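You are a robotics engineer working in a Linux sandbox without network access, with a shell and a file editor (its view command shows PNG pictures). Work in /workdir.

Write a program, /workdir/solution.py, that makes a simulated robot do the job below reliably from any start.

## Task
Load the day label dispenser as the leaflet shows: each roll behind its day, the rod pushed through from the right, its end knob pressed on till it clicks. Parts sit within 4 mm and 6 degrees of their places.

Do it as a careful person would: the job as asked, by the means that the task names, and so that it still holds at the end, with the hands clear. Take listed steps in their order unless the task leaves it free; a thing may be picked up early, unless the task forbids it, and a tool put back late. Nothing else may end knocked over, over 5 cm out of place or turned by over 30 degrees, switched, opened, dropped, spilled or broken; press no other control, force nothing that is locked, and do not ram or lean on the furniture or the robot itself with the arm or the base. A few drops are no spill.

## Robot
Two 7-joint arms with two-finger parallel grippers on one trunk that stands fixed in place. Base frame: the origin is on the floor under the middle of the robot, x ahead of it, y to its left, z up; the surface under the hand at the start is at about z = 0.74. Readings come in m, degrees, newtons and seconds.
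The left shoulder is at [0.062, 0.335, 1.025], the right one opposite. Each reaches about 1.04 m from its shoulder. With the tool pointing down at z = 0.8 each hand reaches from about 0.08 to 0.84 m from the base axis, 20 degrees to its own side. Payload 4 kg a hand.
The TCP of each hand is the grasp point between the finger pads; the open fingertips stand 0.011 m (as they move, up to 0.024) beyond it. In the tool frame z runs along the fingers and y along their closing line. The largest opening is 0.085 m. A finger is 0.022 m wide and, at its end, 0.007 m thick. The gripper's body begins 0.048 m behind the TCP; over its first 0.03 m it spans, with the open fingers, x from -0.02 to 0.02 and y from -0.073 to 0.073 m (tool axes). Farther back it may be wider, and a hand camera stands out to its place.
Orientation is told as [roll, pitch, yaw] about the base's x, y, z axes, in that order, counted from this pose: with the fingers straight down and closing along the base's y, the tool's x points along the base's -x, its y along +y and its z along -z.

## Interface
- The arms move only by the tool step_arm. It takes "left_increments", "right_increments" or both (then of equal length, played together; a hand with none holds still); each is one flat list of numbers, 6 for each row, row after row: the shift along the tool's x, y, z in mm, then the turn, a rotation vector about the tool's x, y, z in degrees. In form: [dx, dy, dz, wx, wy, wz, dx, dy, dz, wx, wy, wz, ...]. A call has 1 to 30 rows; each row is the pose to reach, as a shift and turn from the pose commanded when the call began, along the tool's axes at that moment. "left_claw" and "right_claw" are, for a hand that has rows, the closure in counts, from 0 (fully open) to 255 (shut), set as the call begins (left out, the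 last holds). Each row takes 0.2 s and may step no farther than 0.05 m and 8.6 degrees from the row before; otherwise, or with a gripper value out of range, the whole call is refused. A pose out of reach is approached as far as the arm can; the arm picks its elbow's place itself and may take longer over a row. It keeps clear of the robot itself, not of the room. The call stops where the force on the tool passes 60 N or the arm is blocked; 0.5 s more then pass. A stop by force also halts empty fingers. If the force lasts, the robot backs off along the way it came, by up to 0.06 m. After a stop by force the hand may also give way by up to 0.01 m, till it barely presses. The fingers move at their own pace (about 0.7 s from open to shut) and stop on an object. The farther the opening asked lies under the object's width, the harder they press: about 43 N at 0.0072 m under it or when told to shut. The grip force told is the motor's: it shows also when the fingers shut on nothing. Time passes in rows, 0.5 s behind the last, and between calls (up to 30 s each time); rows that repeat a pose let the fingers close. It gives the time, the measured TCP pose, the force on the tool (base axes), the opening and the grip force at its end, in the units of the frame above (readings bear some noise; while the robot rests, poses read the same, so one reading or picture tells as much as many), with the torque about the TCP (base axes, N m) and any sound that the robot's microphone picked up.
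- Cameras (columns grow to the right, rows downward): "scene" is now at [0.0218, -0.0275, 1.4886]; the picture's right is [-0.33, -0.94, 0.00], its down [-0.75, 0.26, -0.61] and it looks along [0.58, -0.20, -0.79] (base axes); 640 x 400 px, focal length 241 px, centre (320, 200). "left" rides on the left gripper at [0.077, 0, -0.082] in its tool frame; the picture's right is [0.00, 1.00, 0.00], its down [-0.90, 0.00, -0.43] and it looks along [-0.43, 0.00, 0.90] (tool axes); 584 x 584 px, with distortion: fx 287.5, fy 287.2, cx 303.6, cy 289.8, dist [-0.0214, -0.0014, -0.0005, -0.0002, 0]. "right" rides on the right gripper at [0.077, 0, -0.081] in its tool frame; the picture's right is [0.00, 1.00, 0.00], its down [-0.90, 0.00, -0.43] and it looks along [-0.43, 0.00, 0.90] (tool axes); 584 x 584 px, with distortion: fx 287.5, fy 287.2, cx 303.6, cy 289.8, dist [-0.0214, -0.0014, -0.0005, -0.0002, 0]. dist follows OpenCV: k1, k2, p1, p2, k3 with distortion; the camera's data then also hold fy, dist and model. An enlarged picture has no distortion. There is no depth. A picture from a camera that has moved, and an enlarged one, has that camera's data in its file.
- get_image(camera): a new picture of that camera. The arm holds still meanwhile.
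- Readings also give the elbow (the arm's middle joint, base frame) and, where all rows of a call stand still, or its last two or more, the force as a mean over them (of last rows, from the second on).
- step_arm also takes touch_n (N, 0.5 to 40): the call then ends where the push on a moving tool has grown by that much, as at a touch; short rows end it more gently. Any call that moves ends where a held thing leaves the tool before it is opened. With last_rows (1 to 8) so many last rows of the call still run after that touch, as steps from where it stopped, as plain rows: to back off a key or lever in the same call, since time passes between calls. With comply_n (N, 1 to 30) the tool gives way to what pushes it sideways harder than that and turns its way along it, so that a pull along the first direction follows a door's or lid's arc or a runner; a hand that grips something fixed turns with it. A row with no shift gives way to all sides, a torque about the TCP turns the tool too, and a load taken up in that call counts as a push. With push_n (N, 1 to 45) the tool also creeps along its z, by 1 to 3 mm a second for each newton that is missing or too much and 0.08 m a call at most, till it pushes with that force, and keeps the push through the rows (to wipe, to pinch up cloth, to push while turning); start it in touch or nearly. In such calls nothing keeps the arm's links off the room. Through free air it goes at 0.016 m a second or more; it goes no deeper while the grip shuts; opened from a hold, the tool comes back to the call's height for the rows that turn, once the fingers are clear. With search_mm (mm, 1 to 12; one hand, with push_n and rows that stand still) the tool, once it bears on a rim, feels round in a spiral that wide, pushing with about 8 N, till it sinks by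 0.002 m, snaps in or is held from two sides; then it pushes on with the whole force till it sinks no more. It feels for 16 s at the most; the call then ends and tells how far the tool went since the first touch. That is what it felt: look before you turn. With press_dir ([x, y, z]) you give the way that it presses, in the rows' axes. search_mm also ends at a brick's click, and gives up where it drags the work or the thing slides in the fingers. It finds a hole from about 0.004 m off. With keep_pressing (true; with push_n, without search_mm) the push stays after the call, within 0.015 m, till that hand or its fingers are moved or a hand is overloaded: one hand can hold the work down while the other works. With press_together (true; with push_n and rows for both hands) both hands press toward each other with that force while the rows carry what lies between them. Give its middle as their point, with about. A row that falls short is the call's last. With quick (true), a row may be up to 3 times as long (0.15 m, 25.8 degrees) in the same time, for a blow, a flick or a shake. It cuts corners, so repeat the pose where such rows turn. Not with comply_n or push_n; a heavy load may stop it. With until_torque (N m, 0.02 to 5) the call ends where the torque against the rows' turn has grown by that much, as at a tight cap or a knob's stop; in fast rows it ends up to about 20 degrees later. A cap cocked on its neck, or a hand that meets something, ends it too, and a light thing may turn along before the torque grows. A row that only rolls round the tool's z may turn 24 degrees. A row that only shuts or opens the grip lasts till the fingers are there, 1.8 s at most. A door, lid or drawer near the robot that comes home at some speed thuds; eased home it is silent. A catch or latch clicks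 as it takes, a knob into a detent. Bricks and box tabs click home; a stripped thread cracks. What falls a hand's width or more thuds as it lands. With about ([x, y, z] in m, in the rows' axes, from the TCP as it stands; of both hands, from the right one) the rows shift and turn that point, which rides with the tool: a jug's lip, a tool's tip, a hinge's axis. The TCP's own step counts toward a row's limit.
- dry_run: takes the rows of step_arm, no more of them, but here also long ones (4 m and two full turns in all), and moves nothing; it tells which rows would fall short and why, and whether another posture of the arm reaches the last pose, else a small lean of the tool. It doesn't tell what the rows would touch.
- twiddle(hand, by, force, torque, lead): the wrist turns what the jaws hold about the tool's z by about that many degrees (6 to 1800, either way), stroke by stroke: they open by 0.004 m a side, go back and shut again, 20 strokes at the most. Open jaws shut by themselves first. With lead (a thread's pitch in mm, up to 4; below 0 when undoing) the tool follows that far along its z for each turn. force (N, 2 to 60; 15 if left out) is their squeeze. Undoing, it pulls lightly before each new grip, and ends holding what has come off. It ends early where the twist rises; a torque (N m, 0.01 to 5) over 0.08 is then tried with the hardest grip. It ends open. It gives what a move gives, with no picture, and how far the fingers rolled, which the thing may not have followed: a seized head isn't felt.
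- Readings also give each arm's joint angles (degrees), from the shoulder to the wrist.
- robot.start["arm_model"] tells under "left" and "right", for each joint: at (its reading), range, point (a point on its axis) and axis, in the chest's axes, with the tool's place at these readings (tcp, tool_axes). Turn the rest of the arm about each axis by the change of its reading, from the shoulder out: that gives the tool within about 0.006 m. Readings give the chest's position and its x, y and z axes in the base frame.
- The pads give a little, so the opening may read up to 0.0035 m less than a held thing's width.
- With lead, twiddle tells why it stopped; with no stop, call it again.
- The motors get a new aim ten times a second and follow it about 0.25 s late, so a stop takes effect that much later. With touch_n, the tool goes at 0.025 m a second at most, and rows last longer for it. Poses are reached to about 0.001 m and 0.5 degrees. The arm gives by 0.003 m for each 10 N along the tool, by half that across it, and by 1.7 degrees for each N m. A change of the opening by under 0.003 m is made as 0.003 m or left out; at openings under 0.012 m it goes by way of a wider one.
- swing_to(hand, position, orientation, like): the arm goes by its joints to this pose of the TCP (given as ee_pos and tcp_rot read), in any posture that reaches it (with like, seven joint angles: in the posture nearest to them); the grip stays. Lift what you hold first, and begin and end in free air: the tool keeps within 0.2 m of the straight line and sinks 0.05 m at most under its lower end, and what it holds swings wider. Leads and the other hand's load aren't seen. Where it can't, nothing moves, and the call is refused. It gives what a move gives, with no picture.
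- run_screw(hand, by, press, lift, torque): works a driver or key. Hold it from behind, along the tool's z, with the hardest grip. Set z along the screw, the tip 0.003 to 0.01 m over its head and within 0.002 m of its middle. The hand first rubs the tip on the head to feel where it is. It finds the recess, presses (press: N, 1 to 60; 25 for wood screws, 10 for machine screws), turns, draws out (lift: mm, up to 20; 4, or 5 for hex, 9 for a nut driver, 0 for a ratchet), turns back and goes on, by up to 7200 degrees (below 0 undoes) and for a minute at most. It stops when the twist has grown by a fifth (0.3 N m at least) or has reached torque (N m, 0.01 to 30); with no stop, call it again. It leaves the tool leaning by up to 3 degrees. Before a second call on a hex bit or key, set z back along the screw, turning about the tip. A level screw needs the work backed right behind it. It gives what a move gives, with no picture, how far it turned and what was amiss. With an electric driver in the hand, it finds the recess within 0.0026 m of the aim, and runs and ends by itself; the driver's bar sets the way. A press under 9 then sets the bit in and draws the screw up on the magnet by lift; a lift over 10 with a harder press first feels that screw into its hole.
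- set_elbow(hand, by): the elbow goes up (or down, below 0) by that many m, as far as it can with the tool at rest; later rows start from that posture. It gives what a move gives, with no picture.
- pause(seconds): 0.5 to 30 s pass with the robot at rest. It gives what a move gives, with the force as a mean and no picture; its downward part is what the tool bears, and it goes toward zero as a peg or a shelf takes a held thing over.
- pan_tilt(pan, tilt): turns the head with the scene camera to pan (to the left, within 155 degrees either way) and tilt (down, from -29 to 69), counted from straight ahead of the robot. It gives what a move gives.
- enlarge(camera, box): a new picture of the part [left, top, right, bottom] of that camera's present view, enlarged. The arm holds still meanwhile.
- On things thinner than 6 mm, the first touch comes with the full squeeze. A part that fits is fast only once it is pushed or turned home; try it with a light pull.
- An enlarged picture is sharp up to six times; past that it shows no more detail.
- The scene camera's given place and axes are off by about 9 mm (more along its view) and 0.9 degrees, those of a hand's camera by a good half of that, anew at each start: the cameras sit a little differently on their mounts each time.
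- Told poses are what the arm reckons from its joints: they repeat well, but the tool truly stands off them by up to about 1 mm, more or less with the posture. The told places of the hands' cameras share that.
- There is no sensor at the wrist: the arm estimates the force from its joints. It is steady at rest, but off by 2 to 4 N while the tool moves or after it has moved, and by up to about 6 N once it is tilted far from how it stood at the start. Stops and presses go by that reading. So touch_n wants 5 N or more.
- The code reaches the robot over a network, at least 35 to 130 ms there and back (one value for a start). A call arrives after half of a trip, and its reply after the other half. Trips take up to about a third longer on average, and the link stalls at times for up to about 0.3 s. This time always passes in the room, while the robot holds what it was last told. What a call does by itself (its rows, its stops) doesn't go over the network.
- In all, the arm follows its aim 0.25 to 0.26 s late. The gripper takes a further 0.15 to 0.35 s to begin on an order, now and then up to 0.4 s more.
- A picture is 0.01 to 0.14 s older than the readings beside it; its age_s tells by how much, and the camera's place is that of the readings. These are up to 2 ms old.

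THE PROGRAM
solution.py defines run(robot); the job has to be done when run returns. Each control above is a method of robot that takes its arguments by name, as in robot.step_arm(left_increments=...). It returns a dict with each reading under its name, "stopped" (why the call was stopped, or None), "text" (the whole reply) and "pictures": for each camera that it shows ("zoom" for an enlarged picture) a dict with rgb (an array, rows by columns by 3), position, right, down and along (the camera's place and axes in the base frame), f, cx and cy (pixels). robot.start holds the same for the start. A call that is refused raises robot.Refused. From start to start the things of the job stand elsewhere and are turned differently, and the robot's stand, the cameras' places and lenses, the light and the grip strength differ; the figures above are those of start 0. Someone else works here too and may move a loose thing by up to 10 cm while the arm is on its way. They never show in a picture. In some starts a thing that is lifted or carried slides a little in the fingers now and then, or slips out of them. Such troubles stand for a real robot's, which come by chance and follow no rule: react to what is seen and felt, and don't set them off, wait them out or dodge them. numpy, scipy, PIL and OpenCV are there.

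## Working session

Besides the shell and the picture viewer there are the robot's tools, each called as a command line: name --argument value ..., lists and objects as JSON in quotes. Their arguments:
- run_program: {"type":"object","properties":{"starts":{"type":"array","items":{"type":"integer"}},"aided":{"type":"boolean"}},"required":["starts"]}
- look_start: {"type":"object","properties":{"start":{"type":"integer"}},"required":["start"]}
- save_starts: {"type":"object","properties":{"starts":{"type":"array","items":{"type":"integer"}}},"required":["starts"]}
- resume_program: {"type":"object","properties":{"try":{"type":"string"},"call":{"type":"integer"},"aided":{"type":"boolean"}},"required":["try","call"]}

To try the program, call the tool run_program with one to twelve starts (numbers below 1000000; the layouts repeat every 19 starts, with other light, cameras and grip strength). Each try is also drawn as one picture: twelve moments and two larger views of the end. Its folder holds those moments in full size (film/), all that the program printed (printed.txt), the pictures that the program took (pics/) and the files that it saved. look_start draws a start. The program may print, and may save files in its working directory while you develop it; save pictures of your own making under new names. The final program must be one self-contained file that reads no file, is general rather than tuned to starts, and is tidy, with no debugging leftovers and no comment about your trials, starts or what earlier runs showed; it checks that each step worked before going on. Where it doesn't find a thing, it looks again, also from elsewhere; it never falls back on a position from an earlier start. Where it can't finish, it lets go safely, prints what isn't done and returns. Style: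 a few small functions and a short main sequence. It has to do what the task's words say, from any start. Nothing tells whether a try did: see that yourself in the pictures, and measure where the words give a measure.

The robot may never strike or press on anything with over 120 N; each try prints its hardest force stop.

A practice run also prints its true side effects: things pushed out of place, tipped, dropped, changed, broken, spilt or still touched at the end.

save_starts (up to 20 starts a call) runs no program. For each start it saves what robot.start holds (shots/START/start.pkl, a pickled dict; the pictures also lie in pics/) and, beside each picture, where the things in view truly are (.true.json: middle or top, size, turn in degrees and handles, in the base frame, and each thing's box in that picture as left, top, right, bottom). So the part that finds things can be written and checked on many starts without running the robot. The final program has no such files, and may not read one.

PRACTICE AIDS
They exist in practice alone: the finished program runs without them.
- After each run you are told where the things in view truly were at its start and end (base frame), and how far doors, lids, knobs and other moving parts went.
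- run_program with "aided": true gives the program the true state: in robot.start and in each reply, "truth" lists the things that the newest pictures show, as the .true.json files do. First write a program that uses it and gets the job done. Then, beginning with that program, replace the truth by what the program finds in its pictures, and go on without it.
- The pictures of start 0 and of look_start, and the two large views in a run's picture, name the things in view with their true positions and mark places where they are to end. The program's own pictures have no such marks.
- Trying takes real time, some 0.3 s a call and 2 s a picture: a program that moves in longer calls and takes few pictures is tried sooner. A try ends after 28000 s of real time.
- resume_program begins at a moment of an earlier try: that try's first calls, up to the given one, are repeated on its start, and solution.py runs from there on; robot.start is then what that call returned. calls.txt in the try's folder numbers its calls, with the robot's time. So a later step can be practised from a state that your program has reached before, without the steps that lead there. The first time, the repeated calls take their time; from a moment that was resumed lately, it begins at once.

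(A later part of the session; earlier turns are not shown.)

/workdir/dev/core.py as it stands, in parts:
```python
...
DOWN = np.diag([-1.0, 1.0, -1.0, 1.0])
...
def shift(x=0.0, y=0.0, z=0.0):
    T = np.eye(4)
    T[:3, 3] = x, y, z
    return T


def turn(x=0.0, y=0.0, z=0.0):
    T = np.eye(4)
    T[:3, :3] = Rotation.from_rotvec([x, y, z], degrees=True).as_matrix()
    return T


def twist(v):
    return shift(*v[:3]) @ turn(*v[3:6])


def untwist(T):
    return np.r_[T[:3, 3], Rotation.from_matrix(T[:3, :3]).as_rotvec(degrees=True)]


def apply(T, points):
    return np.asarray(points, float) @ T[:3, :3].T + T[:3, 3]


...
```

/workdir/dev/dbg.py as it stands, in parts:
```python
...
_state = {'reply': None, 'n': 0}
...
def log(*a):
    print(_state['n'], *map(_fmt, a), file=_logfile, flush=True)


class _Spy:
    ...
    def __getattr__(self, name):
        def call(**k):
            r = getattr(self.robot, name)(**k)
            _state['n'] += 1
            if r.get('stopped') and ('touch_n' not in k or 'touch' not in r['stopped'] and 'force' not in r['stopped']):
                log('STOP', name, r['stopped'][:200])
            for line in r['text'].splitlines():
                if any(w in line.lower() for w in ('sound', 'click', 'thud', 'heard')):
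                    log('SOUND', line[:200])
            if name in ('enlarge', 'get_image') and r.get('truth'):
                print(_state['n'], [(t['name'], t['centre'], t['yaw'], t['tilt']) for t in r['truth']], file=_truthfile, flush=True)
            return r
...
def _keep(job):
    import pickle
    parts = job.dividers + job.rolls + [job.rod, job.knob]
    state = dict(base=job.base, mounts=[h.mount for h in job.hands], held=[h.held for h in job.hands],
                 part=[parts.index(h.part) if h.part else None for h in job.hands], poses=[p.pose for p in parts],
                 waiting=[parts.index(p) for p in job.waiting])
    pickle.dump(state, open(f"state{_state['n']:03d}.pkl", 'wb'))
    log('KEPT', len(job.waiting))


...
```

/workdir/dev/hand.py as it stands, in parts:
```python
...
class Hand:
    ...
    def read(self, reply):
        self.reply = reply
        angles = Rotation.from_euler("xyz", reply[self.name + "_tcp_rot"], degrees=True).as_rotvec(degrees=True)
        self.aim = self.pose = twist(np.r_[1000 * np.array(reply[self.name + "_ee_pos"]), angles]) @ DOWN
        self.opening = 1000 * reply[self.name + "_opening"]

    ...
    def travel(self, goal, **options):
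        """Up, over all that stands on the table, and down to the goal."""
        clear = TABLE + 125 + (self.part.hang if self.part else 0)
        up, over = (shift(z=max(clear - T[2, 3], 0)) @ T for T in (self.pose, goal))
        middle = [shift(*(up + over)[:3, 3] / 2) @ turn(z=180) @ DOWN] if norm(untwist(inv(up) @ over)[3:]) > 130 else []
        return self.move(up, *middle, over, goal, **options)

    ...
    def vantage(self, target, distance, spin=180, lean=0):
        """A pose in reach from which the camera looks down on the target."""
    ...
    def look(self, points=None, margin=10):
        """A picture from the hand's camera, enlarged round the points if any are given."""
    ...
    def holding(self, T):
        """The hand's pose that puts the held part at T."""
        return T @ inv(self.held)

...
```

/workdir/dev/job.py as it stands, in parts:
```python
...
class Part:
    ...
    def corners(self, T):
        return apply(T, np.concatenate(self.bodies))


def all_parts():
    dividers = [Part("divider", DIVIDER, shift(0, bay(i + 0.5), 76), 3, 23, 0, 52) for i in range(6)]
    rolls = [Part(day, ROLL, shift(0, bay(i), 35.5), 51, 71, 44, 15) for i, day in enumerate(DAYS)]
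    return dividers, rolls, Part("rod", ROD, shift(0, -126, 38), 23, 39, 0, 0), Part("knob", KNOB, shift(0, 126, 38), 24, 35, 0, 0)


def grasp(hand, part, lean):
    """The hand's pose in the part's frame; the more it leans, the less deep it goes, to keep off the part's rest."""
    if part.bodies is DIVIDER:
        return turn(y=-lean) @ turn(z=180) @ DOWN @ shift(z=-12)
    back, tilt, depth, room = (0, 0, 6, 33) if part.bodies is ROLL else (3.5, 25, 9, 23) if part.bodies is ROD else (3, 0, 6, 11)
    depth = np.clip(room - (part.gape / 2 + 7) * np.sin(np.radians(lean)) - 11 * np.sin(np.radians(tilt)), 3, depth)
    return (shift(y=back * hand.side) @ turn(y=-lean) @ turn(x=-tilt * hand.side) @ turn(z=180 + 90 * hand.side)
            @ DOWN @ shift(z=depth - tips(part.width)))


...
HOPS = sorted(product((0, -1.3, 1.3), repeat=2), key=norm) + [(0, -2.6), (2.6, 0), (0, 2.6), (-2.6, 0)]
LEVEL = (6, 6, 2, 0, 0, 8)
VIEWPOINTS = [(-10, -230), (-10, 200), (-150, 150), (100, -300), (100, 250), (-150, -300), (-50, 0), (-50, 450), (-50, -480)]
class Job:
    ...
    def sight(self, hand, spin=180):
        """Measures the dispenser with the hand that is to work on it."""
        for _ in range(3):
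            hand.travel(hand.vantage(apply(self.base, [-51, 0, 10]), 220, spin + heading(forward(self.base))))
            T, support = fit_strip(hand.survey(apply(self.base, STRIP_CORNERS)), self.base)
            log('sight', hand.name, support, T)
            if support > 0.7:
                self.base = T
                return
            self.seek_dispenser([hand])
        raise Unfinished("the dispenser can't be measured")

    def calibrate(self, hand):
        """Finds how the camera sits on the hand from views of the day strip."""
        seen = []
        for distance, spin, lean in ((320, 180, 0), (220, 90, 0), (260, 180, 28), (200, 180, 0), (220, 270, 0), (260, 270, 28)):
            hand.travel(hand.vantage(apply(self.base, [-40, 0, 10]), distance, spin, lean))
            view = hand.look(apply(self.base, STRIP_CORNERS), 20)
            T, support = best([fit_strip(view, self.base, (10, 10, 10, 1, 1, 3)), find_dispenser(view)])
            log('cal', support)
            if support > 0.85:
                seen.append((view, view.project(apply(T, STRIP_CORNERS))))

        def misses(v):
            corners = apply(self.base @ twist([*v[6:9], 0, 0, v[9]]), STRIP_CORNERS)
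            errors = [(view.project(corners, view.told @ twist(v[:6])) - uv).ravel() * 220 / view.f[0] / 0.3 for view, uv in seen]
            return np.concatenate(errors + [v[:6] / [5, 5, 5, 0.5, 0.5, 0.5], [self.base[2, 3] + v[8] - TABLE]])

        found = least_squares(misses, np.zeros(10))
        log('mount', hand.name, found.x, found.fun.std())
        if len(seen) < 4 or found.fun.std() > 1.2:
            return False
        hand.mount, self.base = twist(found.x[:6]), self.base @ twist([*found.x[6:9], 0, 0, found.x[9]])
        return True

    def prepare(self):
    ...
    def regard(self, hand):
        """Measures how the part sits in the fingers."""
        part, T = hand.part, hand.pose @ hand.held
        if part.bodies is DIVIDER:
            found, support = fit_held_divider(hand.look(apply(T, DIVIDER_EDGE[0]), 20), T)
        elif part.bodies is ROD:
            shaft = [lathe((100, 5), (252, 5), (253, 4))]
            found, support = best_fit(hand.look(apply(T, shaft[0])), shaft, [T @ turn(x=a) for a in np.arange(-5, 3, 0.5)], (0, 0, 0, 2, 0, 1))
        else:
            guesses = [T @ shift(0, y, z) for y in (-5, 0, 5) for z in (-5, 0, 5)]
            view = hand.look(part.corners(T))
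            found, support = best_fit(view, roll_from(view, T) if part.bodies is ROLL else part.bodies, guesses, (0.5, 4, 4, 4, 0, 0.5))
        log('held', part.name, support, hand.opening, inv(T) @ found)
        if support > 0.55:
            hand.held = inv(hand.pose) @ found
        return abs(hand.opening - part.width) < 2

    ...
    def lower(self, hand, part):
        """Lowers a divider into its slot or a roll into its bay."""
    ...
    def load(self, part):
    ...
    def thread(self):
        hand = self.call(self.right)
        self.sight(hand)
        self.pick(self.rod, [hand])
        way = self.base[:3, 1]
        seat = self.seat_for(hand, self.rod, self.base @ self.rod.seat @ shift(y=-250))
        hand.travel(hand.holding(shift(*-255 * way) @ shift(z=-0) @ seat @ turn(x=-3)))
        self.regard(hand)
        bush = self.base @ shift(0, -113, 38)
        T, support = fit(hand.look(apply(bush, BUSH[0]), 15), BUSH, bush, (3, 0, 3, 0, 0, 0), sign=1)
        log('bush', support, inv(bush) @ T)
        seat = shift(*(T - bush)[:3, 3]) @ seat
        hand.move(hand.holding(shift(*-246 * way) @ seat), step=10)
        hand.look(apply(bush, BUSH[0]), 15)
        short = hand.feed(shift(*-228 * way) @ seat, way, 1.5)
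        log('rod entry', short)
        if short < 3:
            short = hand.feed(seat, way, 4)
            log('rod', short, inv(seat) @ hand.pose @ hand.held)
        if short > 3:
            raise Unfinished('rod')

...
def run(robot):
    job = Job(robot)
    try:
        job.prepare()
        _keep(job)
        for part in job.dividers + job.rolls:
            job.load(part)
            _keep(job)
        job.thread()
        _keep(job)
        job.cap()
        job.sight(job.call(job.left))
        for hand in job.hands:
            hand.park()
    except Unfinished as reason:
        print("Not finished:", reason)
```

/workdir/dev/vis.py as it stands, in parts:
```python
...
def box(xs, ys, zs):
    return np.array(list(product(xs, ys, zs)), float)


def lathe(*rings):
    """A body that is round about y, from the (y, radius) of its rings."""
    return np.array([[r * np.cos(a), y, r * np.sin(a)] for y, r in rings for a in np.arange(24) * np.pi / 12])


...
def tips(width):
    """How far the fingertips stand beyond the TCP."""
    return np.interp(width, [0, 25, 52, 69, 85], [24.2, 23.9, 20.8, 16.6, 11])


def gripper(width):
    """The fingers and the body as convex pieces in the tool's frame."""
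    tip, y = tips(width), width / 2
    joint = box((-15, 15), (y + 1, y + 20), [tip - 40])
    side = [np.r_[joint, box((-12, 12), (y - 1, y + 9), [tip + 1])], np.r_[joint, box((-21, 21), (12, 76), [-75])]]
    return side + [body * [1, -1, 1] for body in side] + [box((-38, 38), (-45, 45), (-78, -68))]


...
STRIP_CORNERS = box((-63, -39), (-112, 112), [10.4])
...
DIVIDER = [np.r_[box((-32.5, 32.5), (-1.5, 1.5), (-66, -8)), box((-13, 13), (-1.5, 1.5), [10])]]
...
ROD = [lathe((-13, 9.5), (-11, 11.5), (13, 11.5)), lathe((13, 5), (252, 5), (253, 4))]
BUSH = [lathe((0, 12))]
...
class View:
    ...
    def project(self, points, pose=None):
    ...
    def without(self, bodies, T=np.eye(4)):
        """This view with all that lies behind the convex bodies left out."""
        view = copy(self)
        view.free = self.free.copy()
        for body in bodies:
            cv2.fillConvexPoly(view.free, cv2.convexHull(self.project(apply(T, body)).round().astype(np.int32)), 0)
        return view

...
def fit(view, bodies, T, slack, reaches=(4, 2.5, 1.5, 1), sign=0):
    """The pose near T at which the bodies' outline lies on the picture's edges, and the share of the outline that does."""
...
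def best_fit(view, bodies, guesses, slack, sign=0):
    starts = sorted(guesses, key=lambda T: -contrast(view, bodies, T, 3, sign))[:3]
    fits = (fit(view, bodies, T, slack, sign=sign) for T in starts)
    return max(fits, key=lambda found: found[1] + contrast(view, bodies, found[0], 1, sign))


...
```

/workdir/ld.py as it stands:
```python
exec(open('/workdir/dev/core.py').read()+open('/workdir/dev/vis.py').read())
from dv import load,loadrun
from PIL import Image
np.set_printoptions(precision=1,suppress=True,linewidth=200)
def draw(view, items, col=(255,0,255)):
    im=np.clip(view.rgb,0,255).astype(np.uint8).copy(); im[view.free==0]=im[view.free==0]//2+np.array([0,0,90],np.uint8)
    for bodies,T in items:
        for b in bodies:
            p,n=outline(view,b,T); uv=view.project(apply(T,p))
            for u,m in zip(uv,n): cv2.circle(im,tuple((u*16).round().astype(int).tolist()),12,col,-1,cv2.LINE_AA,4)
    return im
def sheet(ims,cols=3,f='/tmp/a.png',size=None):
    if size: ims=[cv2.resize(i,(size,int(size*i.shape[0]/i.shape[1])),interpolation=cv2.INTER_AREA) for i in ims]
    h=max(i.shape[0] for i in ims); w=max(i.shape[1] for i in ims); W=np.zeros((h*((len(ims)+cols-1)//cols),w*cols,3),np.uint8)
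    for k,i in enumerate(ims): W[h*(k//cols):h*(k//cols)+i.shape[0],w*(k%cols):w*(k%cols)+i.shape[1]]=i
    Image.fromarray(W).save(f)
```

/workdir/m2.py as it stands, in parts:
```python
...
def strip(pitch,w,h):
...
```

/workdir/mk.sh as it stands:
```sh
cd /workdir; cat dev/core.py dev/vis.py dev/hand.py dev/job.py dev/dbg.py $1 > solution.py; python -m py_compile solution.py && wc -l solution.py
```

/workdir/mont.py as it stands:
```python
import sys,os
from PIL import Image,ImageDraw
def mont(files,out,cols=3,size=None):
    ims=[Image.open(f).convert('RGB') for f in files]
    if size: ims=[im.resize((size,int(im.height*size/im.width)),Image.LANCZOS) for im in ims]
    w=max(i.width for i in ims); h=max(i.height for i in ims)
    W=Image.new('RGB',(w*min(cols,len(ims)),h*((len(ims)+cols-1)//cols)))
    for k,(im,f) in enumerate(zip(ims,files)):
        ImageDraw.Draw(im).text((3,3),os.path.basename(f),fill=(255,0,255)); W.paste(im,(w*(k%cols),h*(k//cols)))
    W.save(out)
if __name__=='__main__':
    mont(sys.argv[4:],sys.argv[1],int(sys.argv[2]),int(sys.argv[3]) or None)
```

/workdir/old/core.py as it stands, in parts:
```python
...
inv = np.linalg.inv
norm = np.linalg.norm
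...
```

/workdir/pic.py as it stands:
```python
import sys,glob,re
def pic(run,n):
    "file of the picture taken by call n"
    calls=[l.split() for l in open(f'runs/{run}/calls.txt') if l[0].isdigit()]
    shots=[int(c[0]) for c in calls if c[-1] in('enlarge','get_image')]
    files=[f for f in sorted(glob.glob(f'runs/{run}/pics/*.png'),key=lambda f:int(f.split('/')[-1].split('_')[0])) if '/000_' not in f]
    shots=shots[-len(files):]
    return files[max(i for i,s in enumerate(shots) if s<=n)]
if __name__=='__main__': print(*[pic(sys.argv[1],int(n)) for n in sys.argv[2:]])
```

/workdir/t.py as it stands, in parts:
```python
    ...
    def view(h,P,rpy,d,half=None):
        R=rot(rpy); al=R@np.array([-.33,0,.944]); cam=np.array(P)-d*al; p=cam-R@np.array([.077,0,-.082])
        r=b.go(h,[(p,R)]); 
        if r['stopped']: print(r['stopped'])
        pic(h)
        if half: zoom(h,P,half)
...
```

View /tmp/a.png

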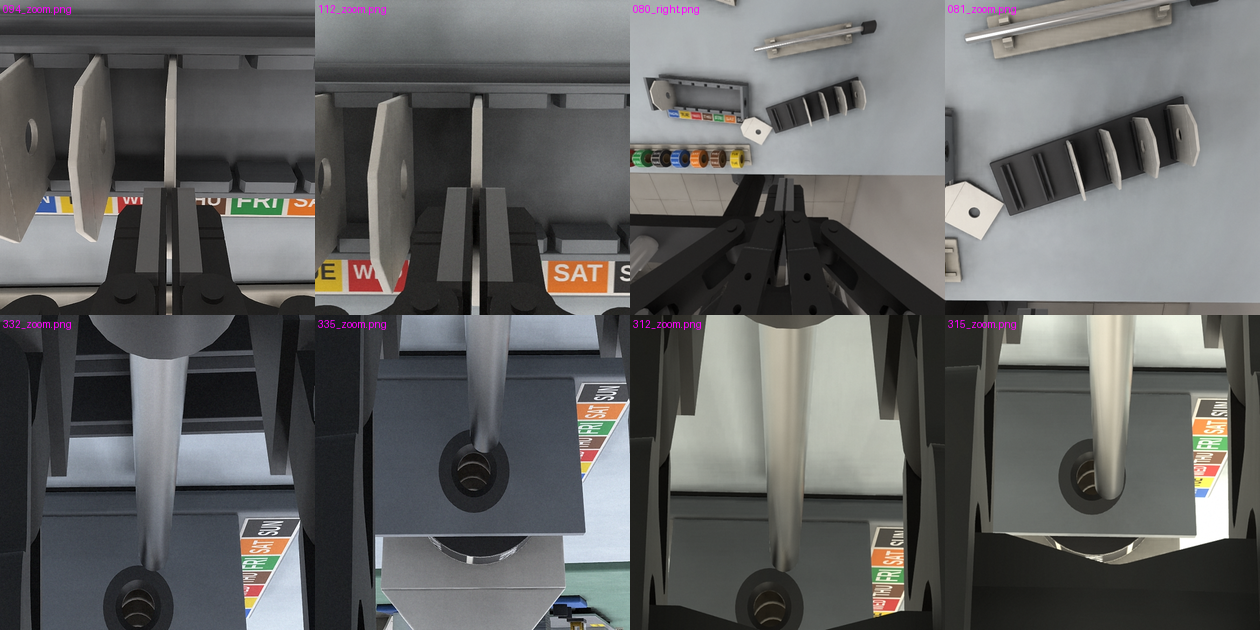

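```bash
cd /workdir && cat > t10.py <<'E'
exec(open('ld.py').read())
import pickle,glob
from pic import pic
lens=twist([77,0,-81,-20,-20,88.4])
ims=[]
for run,n in (('018_start1',292),('018_start6',274),('018_start9',265)):
    st=pickle.load(open(sorted(glob.glob(f'runs/{run}/state*.pkl'))[13],'rb'))
    print([l[:100] for l in open(f'runs/{run}/log.txt') if ' rod' in l or 'bush' in l], untwist(st['mounts'][1]))
    v=View(load(pic(run,n)),st['mounts'][1]); hand=v.told@inv(lens)
    v=v.without(gripper(23),hand)
    D=[l for l in open(f'runs/{run}/log.txt') if 'sight right' in l][-1]; D=twist([float(x) for x in D.split('[')[1].strip(']\n').split()])
    G=shift(y=-3.5)@turn(x=25)@turn(z=90)@DOWN@shift(z=9-tips(23))
    T=hand@inv(G); print(untwist(inv(D)@T))
    ims.append(draw(v,[(ROD,T),(BUSH,D@shift(0,-113,38)),([box((-37,37),[-113],(10,56))],D)]))
sheet(ims,3,size=430)
E
python t10.py
```

```text
['284 spot rod 0.91 [771.1 -295.8 763.6 0.00 0.00 22.3]\n', '286 hover rod right 0.93 [770.2 -293.1 766.0 0.00 0.00 22.4] [0.21 2.8 2.4 0.00 0.00 0.05]\n', '292 held rod 0.75 22.3 [-0.00 0.00 0.00 2.2 0.00 -0.14]\n', '293 bush 0.94 [1.13 0.00 0.33 0.00 0.00 0.00]\n', '297 rod entry 11.0\n'] [-2.9 -2.   1.7  0.   0.2  0.5]
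[   0.  -381.4   38.6   -3.     0.3    0.9]
['266 spot rod 0.86 [713.7 -239.7 763.9 0.00 0.00 8.2]\n', '268 hover rod right 0.93 [714.7 -234.6 766.1 0.00 0.00 8.3] [1.7 5.0 2.2 0.00 0.00 0.09]\n', '274 held rod 0.72 22.9 [0.00 -0.00 0.00 -0.19 -0.00 -0.30]\n', '275 bush 0.17 [-1.25 0.00 2.7 0.00 0.00 0.00]\n', '279 rod entry 10.7\n'] [-1.4  4.4 -6.8 -0.4 -0.5 -0.5]
[   0.1 -381.4   37.9   -3.1   -0.1    0.2]
['257 spot rod 0.81 [655.5 -168.0 764.8 0.00 0.00 -6.3]\n', '259 hover rod right 0.87 [656.1 -166.0 765.6 0.00 0.00 -6.2] [0.43 2.0 0.75 0.00 0.00 0.06]\n', '265 held rod 0.71 22.9 [0.00 0.00 0.00 -0.14 0.00 -0.28]\n', '266 bush 0.96 [2.1 0.00 0.34 0.00 0.00 -0.00]\n', '269 rod entry -0.31\n', '271 rod -0.75 [-0.47 0.75 -0.23 0.06 0.27 -0.01]\n'] [ 4.5 -5.4 -2.5 -0.2  0.5  0.4]
[  -0.4 -381.3   37.9   -3.     0.    -0.2]
```

View /tmp/a.png

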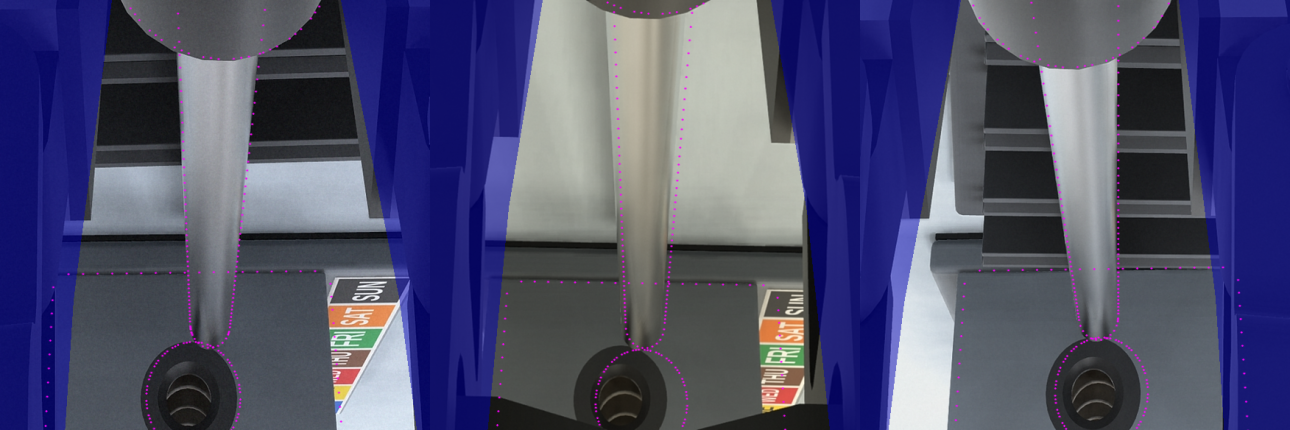

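```bash
cd /workdir && grep "sight\|mount\|cal" runs/018_start6/log.txt | cut -c1-100 | awk '{printf "%s | ", $0} END {print ""}'; python mont.py /tmp/a.png 3 420 $(python pic.py 018_start6 260 261 262 | tr ' ' '\n' | tail -1) $(python pic.py 018_start6 22 31)
```

```text
8 cal 1.00 | 10 cal 1.00 | 12 cal 1.00 | 14 cal 1.00 | 16 cal 1.00 | 18 cal 1.00 | 18 mount left [0.86 2.6 6.1 -0.42 -0.35 1.23 7.0 1.10 1.20 -1.16] 1.17 | 21 cal 1.00 | 23 cal 1.00 | 25 cal 0.66 | 27 cal 1.00 | 29 cal 1.00 | 31 cal 1.00 | 31 mount right [-1.45 4.4 -6.8 -0.40 -0.48 -0.46 0.88 -0.22 -1.7 0.30] 0.40 | 43 sight left 1.00 [553.8 112.4 741.5 0.00 0.00 -8.8] | 63 sight left 1.00 [553.9 112.0 741.8 0.00 0.00 -8.8] | 88 sight right 1.00 [554.3 112.0 739.4 0.00 0.00 -8.5] | 104 sight right 1.00 [554.8 112.1 739.5 0.00 0.00 -8.5] | 119 sight right 1.00 [554.7 112.2 739.6 0.00 0.00 -8.6] | 134 sight right 1.00 [554.4 112.1 739.4 0.00 0.00 -8.6] | 163 sight left 1.00 [553.7 112.1 741.7 0.00 0.00 -8.8] | 178 sight left 1.00 [553.8 112.6 741.7 0.00 0.00 -8.8] | 193 sight left 1.00 [554.0 112.4 741.8 0.00 0.00 -8.8] | 208 sight left 1.00 [553.7 112.3 741.9 0.00 0.00 -8.8] | 223 sight left 1.00 [553.9 112.3 741.7 0.00 0.00 -8.8] | 238 sight left 1.00 [553.7 112.2 741.9 0.00 0.00 -8.8] | 253 sight left 1.00 [553.8 112.5 741.9 0.00 0.00 -8.8] | 263 sight right 1.00 [554.4 112.1 739.4 0.00 0.00 -8.6] | 
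```

View /tmp/a.png

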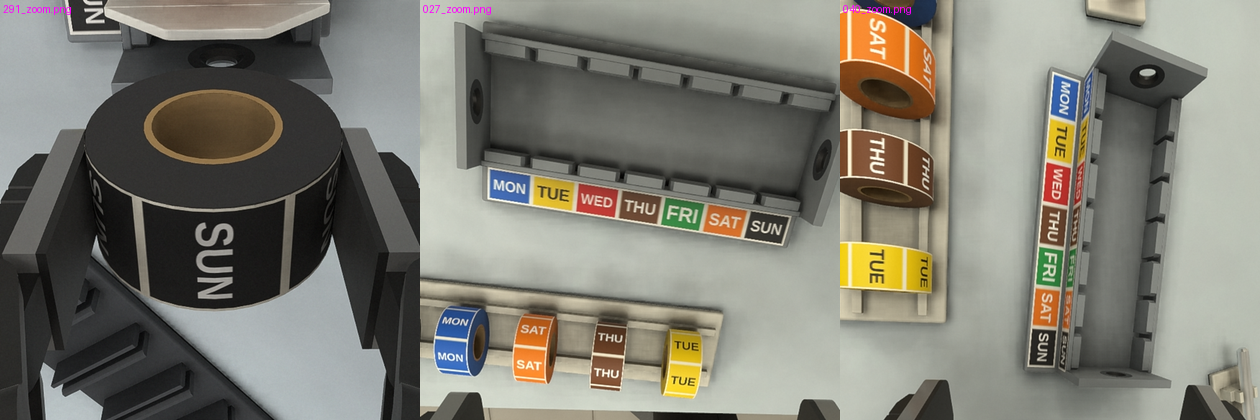

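```bash
cd /workdir && python - <<'E'
s=open('dev/job.py').read()
s=s.replace("""        for distance, spin, lean in ((320, 180, 0), (220, 90, 0), (260, 180, 28), (200, 180, 0), (220, 270, 0), (260, 270, 28)):
            hand.travel(hand.vantage(apply(self.base, [-40, 0, 10]), distance, spin, lean))
""","""        for x, y, distance, spin, lean in CALIBRATION:
            hand.travel(hand.vantage(apply(self.base, [x, y, 10]), distance, spin, lean))
""")
s=s.replace("""            log('cal', support)
""","""            _cal.append((hand.name, (x, y, distance, spin, lean), support, view.told, view.f, view.centre, view.project(apply(T, STRIP_CORNERS)), self.base))
""")
s=s.replace("found = least_squares(misses, np.zeros(10))","found = least_squares(misses, np.zeros(10), loss='soft_l1')")
s=s.replace("LEVEL = (","""CALIBRATION = [(-50, 0, 320, 180, 0), (-50, 90, 240, 180, 0), (-50, -90, 240, 180, 0), (-50, 0, 190, 180, 0), (-50, 0, 260, 180, 28),
               (-160, 0, 220, 90, 0), (0, 0, 220, 90, 0), (-50, 0, 260, 90, 28), (-50, 0, 330, 135, 0), (-50, 0, 330, 225, 0),
               (-160, 0, 220, 270, 0), (0, 0, 220, 270, 0), (-50, 0, 260, 270, 28)]
LEVEL = (""")
s=s.replace("@ DOWN @ shift(z=-12)","@ DOWN @ shift(z=2)").replace("3, 23, 0, 52)","3, 23, 0, 70)")
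s=s.replace("(0, 0, 6, 33)","(0, 0, 14, 30)").replace("51, 71, 44, 15)","51, 71, 44, 15)")
s=s.replace("""        hand.travel(hand.holding(shift(*-255 * way) @ shift(z=-0) @ seat @ turn(x=-3)))
        self.regard(hand)
        bush = self.base @ shift(0, -113, 38)
        T, support = fit(hand.look(apply(bush, BUSH[0]), 15), BUSH, bush, (3, 0, 3, 0, 0, 0), sign=1)
        log('bush', support, inv(bush) @ T)
        seat = shift(*(T - bush)[:3, 3]) @ seat
""","""        hand.travel(hand.holding(shift(*self.base[:3, :3] @ [24, -252, 0]) @ seat))
        self.regard(hand)
        bush = self.base @ shift(0, -113, 38)
        T, support = best_fit(hand.look(apply(bush, BUSH[0]), 15), BUSH, [bush @ shift(x, 0, z) for x in range(-9, 10, 3) for z in range(-6, 7, 3)], (3, 0, 3, 0, 0, 0), 1)
        log('bush', support, inv(bush) @ T)
        seat = shift(*(T - bush)[:3, 3]) @ seat
""")
s=s.replace("""            shaft = [lathe((100, 5), (252, 5), (253, 4))]
            found, support = best_fit(hand.look(apply(T, shaft[0])), shaft, [T @ turn(x=a) for a in np.arange(-5, 3, 0.5)], (0, 0, 0, 2, 0, 1))
""","""            view = hand.look(part.corners(T))
            head, _ = best_fit(view, ROD[:1], [T @ shift(0, y, z) for y in (-4, 0, 4) for z in (-4, 0, 4)], (0.5, 2, 2, 1, 0, 0))
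            found, support = best_fit(view, ROD, [head @ turn(a, 0, b) for a in np.arange(-8, 4, 0.5) for b in (-0.6, 0, 0.6)], (0.5, 1, 1, 2, 0, 1))
""")
s=s.replace("""        job.prepare()
        _keep(job)
""","""        _state['job'] = job
        job.prepare()
        _keep(job)
""")
s=s.replace("        for _ in range(3):\n            self.sight(hand, 180 if","        for _ in range(1):\n            self.sight(hand, 180 if")
open('dev/job.py','w').write(s)

s=open('dev/dbg.py').read()
s=s.replace("""            if name in ('enlarge'""","""            _watch(r)
            if name in ('enlarge'""")
s+='''

_cal = []


def _watch(r):
    job = _state.get('job')
    for hand in job.hands if job and r.get('truth') and 'left_ee_pos' in r else ():
        if hand.part:
            probe = copy(hand)
            probe.read(r)
            T = probe.pose @ hand.held
            mid = apply(T, [0, 0, -28] if hand.part.bodies is DIVIDER else [0, 120, 0] if hand.part.bodies is ROD else [0, 0, 0])
            kind = {'divider': 'roll divider', 'rod': 'dispenser rod'}.get(hand.part.name, hand.part.name.lower())
            near = [t for t in r['truth'] if kind in t['name'] and 'pad' not in t['name'] and 'rest' not in t['name']]
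            if near:
                t = min(near, key=lambda t: norm(1000 * np.array(t['centre']) - mid))
                off = 1000 * np.array(t['centre']) - mid
                last = _state.get(hand.name, np.zeros(3))
                if norm(off) > 4 and norm(off - last) > 3:
                    log('TRUE', hand.part.name, 'off', off, 'at', 1000 * np.array(t['centre']), t['yaw'], t['tilt'], probe.opening)
                _state[hand.name] = off
'''
s=s.replace("    log('KEPT', len(job.waiting))","    pickle.dump(_cal, open('cal.pkl', 'wb'))")
open('dev/dbg.py','w').write(s)
E
sh mk.sh
```

```text
860 solution.py
```

run_program --starts '[1,2,4,6,7,10,11,12]' --aided true

```text
start 1: the program ran to its end; ended at 235 s after 126 calls; force stops 0; side effects: day divider1 is still touched; picture: runs/019_start1/film.png
truly, at the start (base frame, m): label dispenser middle [0.65, 0.094, 0.768], turned -101.0 degrees; roll divider middle [0.6, -0.152, 0.786], turned -98.0 degrees; roll divider middle [0.594, -0.194, 0.786], turned -98.0 degrees; roll divider middle [0.588, -0.235, 0.786], turned -98.0 degrees; roll divider middle [0.582, -0.277, 0.786], turned -98.0 degrees; roll divider middle [0.576, -0.319, 0.786], turned -98.0 degrees; roll divider middle [0.571, -0.36, 0.786], turned -98.0 degrees; monday label roll middle [0.513, 0.107, 0.773], turned -88.0 degrees; tuesday label roll middle [0.511, -0.061, 0.773], turned -88.0 degrees; wednesday label roll middle [0.516, 0.275, 0.773], turned -89.0 degrees; thursday label roll middle [0.512, -0.005, 0.773], turned -89.0 degrees; friday label roll middle [0.515, 0.219, 0.773], turned -88.0 degrees; saturday label roll middle [0.513, 0.051, 0.773], turned -88.0 degrees; sunday label roll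 middle [0.514, 0.163, 0.773], turned -89.0 degrees; dispenser rod middle [0.724, -0.183, 0.767], turned -158.0 degrees; end knob middle [0.728, 0.311, 0.76], turned -26.0 degrees
truly, at the end (base frame, m): label dispenser middle [0.65, 0.094, 0.768], turned -101.0 degrees; roll divider middle [0.667, 0.17, 0.796], turned -102.0 degrees; roll divider middle [0.594, -0.194, 0.786], turned -98.0 degrees; roll divider middle [0.588, -0.235, 0.786], turned -98.0 degrees; roll divider middle [0.582, -0.277, 0.786], turned -98.0 degrees; roll divider middle [0.576, -0.318, 0.786], turned -98.0 degrees; roll divider middle [0.571, -0.36, 0.786], turned -98.0 degrees; monday label roll middle [0.513, 0.107, 0.773], turned -88.0 degrees; tuesday label roll middle [0.511, -0.061, 0.773], turned -88.0 degrees; wednesday label roll middle [0.516, 0.275, 0.773], turned -89.0 degrees; thursday label roll middle [0.512, -0.005, 0.773], turned -89.0 degrees; friday label roll middle [0.515, 0.219, 0.773], turned -88.0 degrees; saturday label roll middle [0.513, 0.051, 0.773], turned -88.0 degrees; sunday label roll middle [0.514, 0.163, 0.773], turned -89.0 degrees; dispenser rod middle [0.724, -0.183, 0.767], turned -158.0 degrees; end knob middle [0.728, 0.311, 0.76], turned -26.0 degrees
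Not finished: the divider doesn't go into its place

start 2: the program ran to its end; ended at 317 s after 191 calls; force stops 0; side effects: day divider6 is still touched; picture: runs/019_start2/film.png
truly, at the start (base frame, m): label dispenser middle [0.608, 0.096, 0.768], turned -93.0 degrees; roll divider middle [0.534, -0.094, 0.786], turned -97.0 degrees; roll divider middle [0.528, -0.136, 0.786], turned -97.0 degrees; roll divider middle [0.523, -0.177, 0.786], turned -97.0 degrees; roll divider middle [0.517, -0.219, 0.786], turned -97.0 degrees; roll divider middle [0.512, -0.261, 0.786], turned -97.0 degrees; roll divider middle [0.506, -0.302, 0.786], turned -97.0 degrees; monday label roll middle [0.463, 0.159, 0.773], turned -87.0 degrees; tuesday label roll middle [0.459, -0.009, 0.773], turned -89.0 degrees; wednesday label roll middle [0.468, 0.327, 0.773], turned -89.0 degrees; thursday label roll middle [0.46, 0.047, 0.773], turned -89.0 degrees; friday label roll middle [0.466, 0.271, 0.773], turned -87.0 degrees; saturday label roll middle [0.462, 0.103, 0.773], turned -87.0 degrees; sunday label roll middle [0.465, 0.215, 0.773], turned -89.0 degrees; dispenser rod middle [0.729, -0.228, 0.767], turned 178.0 degrees; end knob middle [0.754, 0.254, 0.76], turned -6.0 degrees
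truly, at the end (base frame, m): label dispenser middle [0.608, 0.096, 0.768], turned -94.0 degrees; roll divider middle [0.623, 0.173, 0.788], turned -94.0 degrees; roll divider middle [0.621, 0.142, 0.788], turned -94.0 degrees; roll divider middle [0.619, 0.112, 0.788], turned -94.0 degrees; roll divider middle [0.617, 0.081, 0.788], turned -94.0 degrees; roll divider middle [0.615, 0.05, 0.788], turned -93.0 degrees; roll divider middle [0.612, 0.019, 0.788], turned -94.0 degrees; monday label roll middle [0.463, 0.159, 0.773], turned -87.0 degrees; tuesday label roll middle [0.459, -0.009, 0.773], turned -89.0 degrees; wednesday label roll middle [0.468, 0.327, 0.773], turned -89.0 degrees; thursday label roll middle [0.46, 0.047, 0.773], turned -89.0 degrees; friday label roll middle [0.466, 0.271, 0.773], turned -87.0 degrees; saturday label roll middle [0.462, 0.103, 0.773], turned -87.0 degrees; sunday label roll middle [0.465, 0.215, 0.773], turned -89.0 degrees; dispenser rod middle [0.729, -0.228, 0.767], turned 178.0 degrees; end knob middle [0.754, 0.254, 0.76], turned -6.0 degrees
Not finished: the divider doesn't go into its place

start 4: the program ran to its end; ended at 526 s after 308 calls; force stops 0; side effects: day rod is still touched; picture: runs/019_start4/film.png
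truly, at the start (base frame, m): label dispenser middle [0.649, -0.075, 0.768], turned -95.0 degrees; roll divider middle [0.602, -0.265, 0.786], turned -71.0 degrees; roll divider middle [0.616, -0.305, 0.786], turned -71.0 degrees; roll divider middle [0.63, -0.344, 0.786], turned -71.0 degrees; roll divider middle [0.643, -0.384, 0.786], turned -71.0 degrees; roll divider middle [0.657, -0.424, 0.786], turned -71.0 degrees; roll divider middle [0.671, -0.463, 0.786], turned -71.0 degrees; monday label roll middle [0.49, 0.023, 0.773], turned -88.0 degrees; tuesday label roll middle [0.491, -0.145, 0.773], turned -88.0 degrees; wednesday label roll middle [0.489, 0.191, 0.773], turned -89.0 degrees; thursday label roll middle [0.49, -0.089, 0.773], turned -89.0 degrees; friday label roll middle [0.489, 0.135, 0.773], turned -88.0 degrees; saturday label roll middle [0.49, -0.033, 0.773], turned -88.0 degrees; sunday label roll middle [0.49, 0.079, 0.773], turned -89.0 degrees; dispenser rod middle [0.784, -0.349, 0.767], turned -170.0 degrees; end knob middle [0.617, 0.224, 0.76], turned -27.0 degrees
truly, at the end (base frame, m): label dispenser middle [0.649, -0.075, 0.768], turned -95.0 degrees; roll divider middle [0.666, 0.002, 0.788], turned -95.0 degrees; roll divider middle [0.664, -0.029, 0.788], turned -95.0 degrees; roll divider middle [0.661, -0.06, 0.788], turned -95.0 degrees; roll divider middle [0.658, -0.091, 0.788], turned -95.0 degrees; roll divider middle [0.654, -0.122, 0.788], turned -95.0 degrees; roll divider middle [0.652, -0.152, 0.788], turned -95.0 degrees; monday label roll middle [0.667, 0.016, 0.775], turned -111.0 degrees; tuesday label roll middle [0.663, -0.013, 0.776], turned -5.0 degrees; wednesday label roll middle [0.662,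 -0.043, 0.776], turned -5.0 degrees; thursday label roll middle [0.659, -0.075, 0.776], turned -177.0 degrees; friday label roll middle [0.657, -0.106, 0.776], turned 175.0 degrees; saturday label roll middle [0.654, -0.137, 0.776], turned -9.0 degrees; sunday label roll middle [0.649, -0.167, 0.776], turned 175.0 degrees; dispenser rod middle [0.657, -0.096, 0.778], turned -4.0 degrees; end knob middle [0.617, 0.224, 0.76], turned -27.0 degrees
Not finished: rod

start 6: the program ran to its end; ended at 567 s after 349 calls; force stops 0; side effects: none; picture: runs/019_start6/film.png
truly, at the start (base frame, m): label dispenser middle [0.544, 0.115, 0.768], turned -98.0 degrees; roll divider middle [0.421, -0.147, 0.786], turned -62.0 degrees; roll divider middle [0.441, -0.184, 0.786], turned -62.0 degrees; roll divider middle [0.461, -0.221, 0.786], turned -62.0 degrees; roll divider middle [0.481, -0.258, 0.786], turned -62.0 degrees; roll divider middle [0.501, -0.295, 0.786], turned -62.0 degrees; roll divider middle [0.521, -0.332, 0.786], turned -62.0 degrees; monday label roll middle [0.405, 0.253, 0.773], turned 0.0 degrees; tuesday label roll middle [0.389, 0.086, 0.773], turned 0.0 degrees; wednesday label roll middle [0.42, 0.421, 0.773], turned 0.0 degrees; thursday label roll middle [0.394, 0.142, 0.773], turned 0.0 degrees; friday label roll middle [0.415, 0.365, 0.773], turned 0.0 degrees; saturday label roll middle [0.4, 0.198, 0.773], turned 0.0 degrees; sunday label roll middle [0.41, 0.309, 0.773], turned 0.0 degrees; dispenser rod middle [0.694, -0.117, 0.767], turned -171.0 degrees; end knob middle [0.564, 0.305, 0.76], turned 3.0 degrees
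truly, at the end (base frame, m): label dispenser middle [0.544, 0.115, 0.768], turned -98.0 degrees; roll divider middle [0.564, 0.19, 0.788], turned -98.0 degrees; roll divider middle [0.561, 0.16, 0.788], turned -98.0 degrees; roll divider middle [0.557, 0.129, 0.788], turned -98.0 degrees; roll divider middle [0.552, 0.098, 0.788], turned -98.0 degrees; roll divider middle [0.547, 0.067, 0.788], turned -98.0 degrees; roll divider middle [0.543, 0.037, 0.788], turned -98.0 degrees; monday label roll middle [0.566, 0.205, 0.776], turned -8.0 degrees; tuesday label roll middle [0.562, 0.174, 0.776], turned -7.0 degrees; wednesday label roll middle [0.558, 0.143, 0.775], turned 169.0 degrees; thursday label roll middle [0.554, 0.113, 0.776], turned 173.0 degrees; friday label roll middle [0.55, 0.082, 0.776], turned 173.0 degrees; saturday label roll middle [0.546, 0.052, 0.776], turned -8.0 degrees; sunday label roll middle [0.541, 0.02, 0.775], turned 169.0 degrees; dispenser rod middle [0.553, 0.105, 0.777], turned 172.0 degrees; end knob middle [0.571, 0.238, 0.777], turned -7.0 degrees

start 7: the program ran to its end; ended at 408 s after 207 calls; force stops 0; side effects: none; picture: runs/019_start7/film.png
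truly, at the start (base frame, m): label dispenser middle [0.615, 0.196, 0.768], turned -111.0 degrees; roll divider middle [0.577, -0.075, 0.786], turned -79.0 degrees; roll divider middle [0.585, -0.116, 0.786], turned -79.0 degrees; roll divider middle [0.593, -0.157, 0.786], turned -79.0 degrees; roll divider middle [0.601, -0.198, 0.786], turned -79.0 degrees; roll divider middle [0.609, -0.24, 0.786], turned -79.0 degrees; roll divider middle [0.618, -0.281, 0.786], turned -79.0 degrees; monday label roll middle [0.446, 0.292, 0.773], turned -88.0 degrees; tuesday label roll middle [0.444, 0.124, 0.773], turned -88.0 degrees; wednesday label roll middle [0.448, 0.46, 0.773], turned -89.0 degrees; thursday label roll middle [0.444, 0.18, 0.773], turned -89.0 degrees; friday label roll middle [0.447, 0.404, 0.773], turned -88.0 degrees; saturday label roll middle [0.445, 0.236, 0.773], turned -88.0 degrees; sunday label roll middle [0.446, 0.348, 0.773], turned -89.0 degrees; dispenser rod middle [0.769, -0.062, 0.767], turned 176.0 degrees; end knob middle [0.638, 0.447, 0.76], turned -36.0 degrees
truly, at the end (base frame, m): label dispenser middle [0.615, 0.196, 0.768], turned -111.0 degrees; roll divider middle [0.651, 0.265, 0.788], turned -111.0 degrees; roll divider middle [0.639, 0.236, 0.788], turned -111.0 degrees; roll divider middle [0.502, 0.18, 0.746], turned 179.0 degrees; roll divider middle [0.629, 0.208, 0.788], turned -111.0 degrees; roll divider middle [0.618, 0.178, 0.788], turned -111.0 degrees; roll divider middle [0.465, 0.079, 0.75], turned -90.0 degrees; monday label roll middle [0.446, 0.292, 0.773], turned 169.0 degrees; tuesday label roll middle [0.444, 0.124, 0.773], turned 170.0 degrees; wednesday label roll middle [0.448, 0.46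, 0.773], turned 169.0 degrees; thursday label roll middle [0.443, 0.18, 0.773], turned 172.0 degrees; friday label roll middle [0.447, 0.404, 0.773], turned 169.0 degrees; saturday label roll middle [0.445, 0.236, 0.773], turned 169.0 degrees; sunday label roll middle [0.446, 0.348, 0.773], turned 169.0 degrees; dispenser rod middle [0.769, -0.062, 0.767], turned 176.0 degrees; end knob middle [0.638, 0.447, 0.76], turned -36.0 degrees
Not finished: the divider can't be picked up

start 10: the program ran to its end; ended at 277 s after 152 calls; force stops 0; side effects: none; picture: runs/019_start10/film.png
truly, at the start (base frame, m): label dispenser middle [0.605, 0.03, 0.768], turned -88.0 degrees; roll divider middle [0.603, -0.193, 0.786], turned -94.0 degrees; roll divider middle [0.6, -0.235, 0.786], turned -94.0 degrees; roll divider middle [0.597, -0.277, 0.786], turned -94.0 degrees; roll divider middle [0.595, -0.319, 0.786], turned -94.0 degrees; roll divider middle [0.592, -0.361, 0.786], turned -94.0 degrees; roll divider middle [0.589, -0.403, 0.786], turned -94.0 degrees; monday label roll middle [0.452, 0.141, 0.773], turned -86.0 degrees; tuesday label roll middle [0.479, -0.024, 0.773], turned -86.0 degrees; wednesday label roll middle [0.426, 0.307, 0.773], turned -86.0 degrees; thursday label roll middle [0.47, 0.031, 0.773], turned -86.0 degrees; friday label roll middle [0.434, 0.252, 0.773], turned -86.0 degrees; saturday label roll middle [0.461, 0.086, 0.773], turned -86.0 degrees; sunday label roll middle [0.443, 0.197, 0.773], turned -86.0 degrees; dispenser rod middle [0.69, -0.316, 0.767], turned 180.0 degrees; end knob middle [0.571, 0.254, 0.76], turned -26.0 degrees
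truly, at the end (base frame, m): label dispenser middle [0.605, 0.03, 0.768], turned -88.0 degrees; roll divider middle [0.613, 0.108, 0.788], turned -88.0 degrees; roll divider middle [0.613, 0.077, 0.788], turned -89.0 degrees; roll divider middle [0.614, 0.046, 0.788], turned -89.0 degrees; roll divider middle [0.614, 0.015, 0.788], turned -88.0 degrees; roll divider middle [0.592, -0.361, 0.786], turned -94.0 degrees; roll divider middle [0.589, -0.403, 0.786], turned -94.0 degrees; monday label roll middle [0.452, 0.141, 0.773], turned -86.0 degrees; tuesday label roll middle [0.479, -0.024, 0.773], turned -86.0 degrees; wednesday label roll middle [0.426, 0.307, 0.773], turned -86.0 degrees; thursday label roll middle [0.47, 0.031, 0.773], turned -86.0 degrees; friday label roll middle [0.434, 0.252, 0.773], turned -86.0 degrees; saturday label roll middle [0.461, 0.086, 0.773], turned -86.0 degrees; sunday label roll middle [0.443, 0.197, 0.773], turned -86.0 degrees; dispenser rod middle [0.69, -0.316, 0.767], turned 180.0 degrees; end knob middle [0.571, 0.254, 0.76], turned -26.0 degrees
Not finished: the divider can't be picked up

start 11: the program ran to its end; ended at 208 s after 90 calls; force stops 0; side effects: none; picture: runs/019_start11/film.png
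truly, at the start (base frame, m): label dispenser middle [0.592, 0.182, 0.768], turned -100.0 degrees; roll divider middle [0.561, -0.079, 0.786], turned -116.0 degrees; roll divider middle [0.542, -0.117, 0.786], turned -116.0 degrees; roll divider middle [0.524, -0.154, 0.786], turned -116.0 degrees; roll divider middle [0.505, -0.192, 0.786], turned -116.0 degrees; roll divider middle [0.487, -0.23, 0.786], turned -116.0 degrees; roll divider middle [0.468, -0.268, 0.786], turned -116.0 degrees; monday label roll middle [0.428, 0.215, 0.773], turned 0.0 degrees; tuesday label roll middle [0.425, 0.047, 0.773], turned 0.0 degrees; wednesday label roll middle [0.431, 0.383, 0.773], turned 0.0 degrees; thursday label roll middle [0.426, 0.103, 0.773], turned 0.0 degrees; friday label roll middle [0.43, 0.327, 0.773], turned 0.0 degrees; saturday label roll middle [0.427, 0.159, 0.773], turned 0.0 degrees; sunday label roll middle [0.429, 0.271, 0.773], turned 0.0 degrees; dispenser rod middle [0.694, -0.127, 0.767], turned -170.0 degrees; end knob middle [0.685, 0.414, 0.76], turned 3.0 degrees
truly, at the end (base frame, m): label dispenser middle [0.592, 0.182, 0.768], turned -100.0 degrees; roll divider middle [0.561, -0.079, 0.786], turned -116.0 degrees; roll divider middle [0.542, -0.117, 0.786], turned -116.0 degrees; roll divider middle [0.524, -0.154, 0.786], turned -116.0 degrees; roll divider middle [0.505, -0.192, 0.786], turned -116.0 degrees; roll divider middle [0.487, -0.23, 0.786], turned -116.0 degrees; roll divider middle [0.468, -0.268, 0.786], turned -116.0 degrees; monday label roll middle [0.428, 0.215, 0.773], turned 0.0 degrees; tuesday label roll middle [0.425, 0.047, 0.773], turned 0.0 degrees; wednesday label roll middle [0.431, 0.383, 0.773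], turned 0.0 degrees; thursday label roll middle [0.426, 0.103, 0.773], turned 0.0 degrees; friday label roll middle [0.43, 0.327, 0.773], turned 0.0 degrees; saturday label roll middle [0.427, 0.159, 0.773], turned 0.0 degrees; sunday label roll middle [0.429, 0.271, 0.773], turned 0.0 degrees; dispenser rod middle [0.694, -0.127, 0.767], turned -170.0 degrees; end knob middle [0.685, 0.414, 0.76], turned 3.0 degrees
Not finished: the cameras can't be calibrated

start 12: the program ran to its end; ended at 579 s after 354 calls; force stops 0; side effects: none; picture: runs/019_start12/film.png
truly, at the start (base frame, m): label dispenser middle [0.73, 0.103, 0.768], turned -85.0 degrees; roll divider middle [0.629, -0.068, 0.786], turned -76.0 degrees; roll divider middle [0.639, -0.109, 0.786], turned -76.0 degrees; roll divider middle [0.649, -0.149, 0.786], turned -76.0 degrees; roll divider middle [0.659, -0.19, 0.786], turned -76.0 degrees; roll divider middle [0.669, -0.231, 0.786], turned -76.0 degrees; roll divider middle [0.679, -0.272, 0.786], turned -76.0 degrees; monday label roll middle [0.558, 0.227, 0.773], turned -88.0 degrees; tuesday label roll middle [0.562, 0.059, 0.773], turned -88.0 degrees; wednesday label roll middle [0.554, 0.395, 0.773], turned -89.0 degrees; thursday label roll middle [0.561, 0.115, 0.773], turned -89.0 degrees; friday label roll middle [0.556, 0.339, 0.773], turned -88.0 degrees; saturday label roll middle [0.559, 0.171, 0.773], turned -88.0 degrees; sunday label roll middle [0.557, 0.283, 0.773], turned -89.0 degrees; dispenser rod middle [0.856, -0.035, 0.767], turned -170.0 degrees; end knob middle [0.851, 0.27, 0.76], turned -26.0 degrees
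truly, at the end (base frame, m): label dispenser middle [0.73, 0.103, 0.768], turned -85.0 degrees; roll divider middle [0.734, 0.181, 0.788], turned -85.0 degrees; roll divider middle [0.736, 0.15, 0.788], turned -86.0 degrees; roll divider middle [0.738, 0.119, 0.788], turned -85.0 degrees; roll divider middle [0.74, 0.088, 0.788], turned -85.0 degrees; roll divider middle [0.743, 0.058, 0.788], turned -85.0 degrees; roll divider middle [0.746, 0.027, 0.788], turned -85.0 degrees; monday label roll middle [0.733, 0.196, 0.775], turned -178.0 degrees; tuesday label roll middle [0.735, 0.165, 0.775], turned -178.0 degrees; wednesday label roll middle [0.736, 0.133, 0.776], turned 6.0 degrees; thursday label roll middle [0.742, 0.104, 0.775], turned -178.0 degrees; friday label roll middle [0.744, 0.073, 0.776], turned 5.0 degrees; saturday label roll middle [0.747, 0.042, 0.776], turned 5.0 degrees; sunday label roll middle [0.745, 0.01, 0.776], turned 5.0 degrees; dispenser rod middle [0.74, 0.096, 0.777], turned 5.0 degrees; end knob middle [0.729, 0.229, 0.777], turned 5.0 degrees
```

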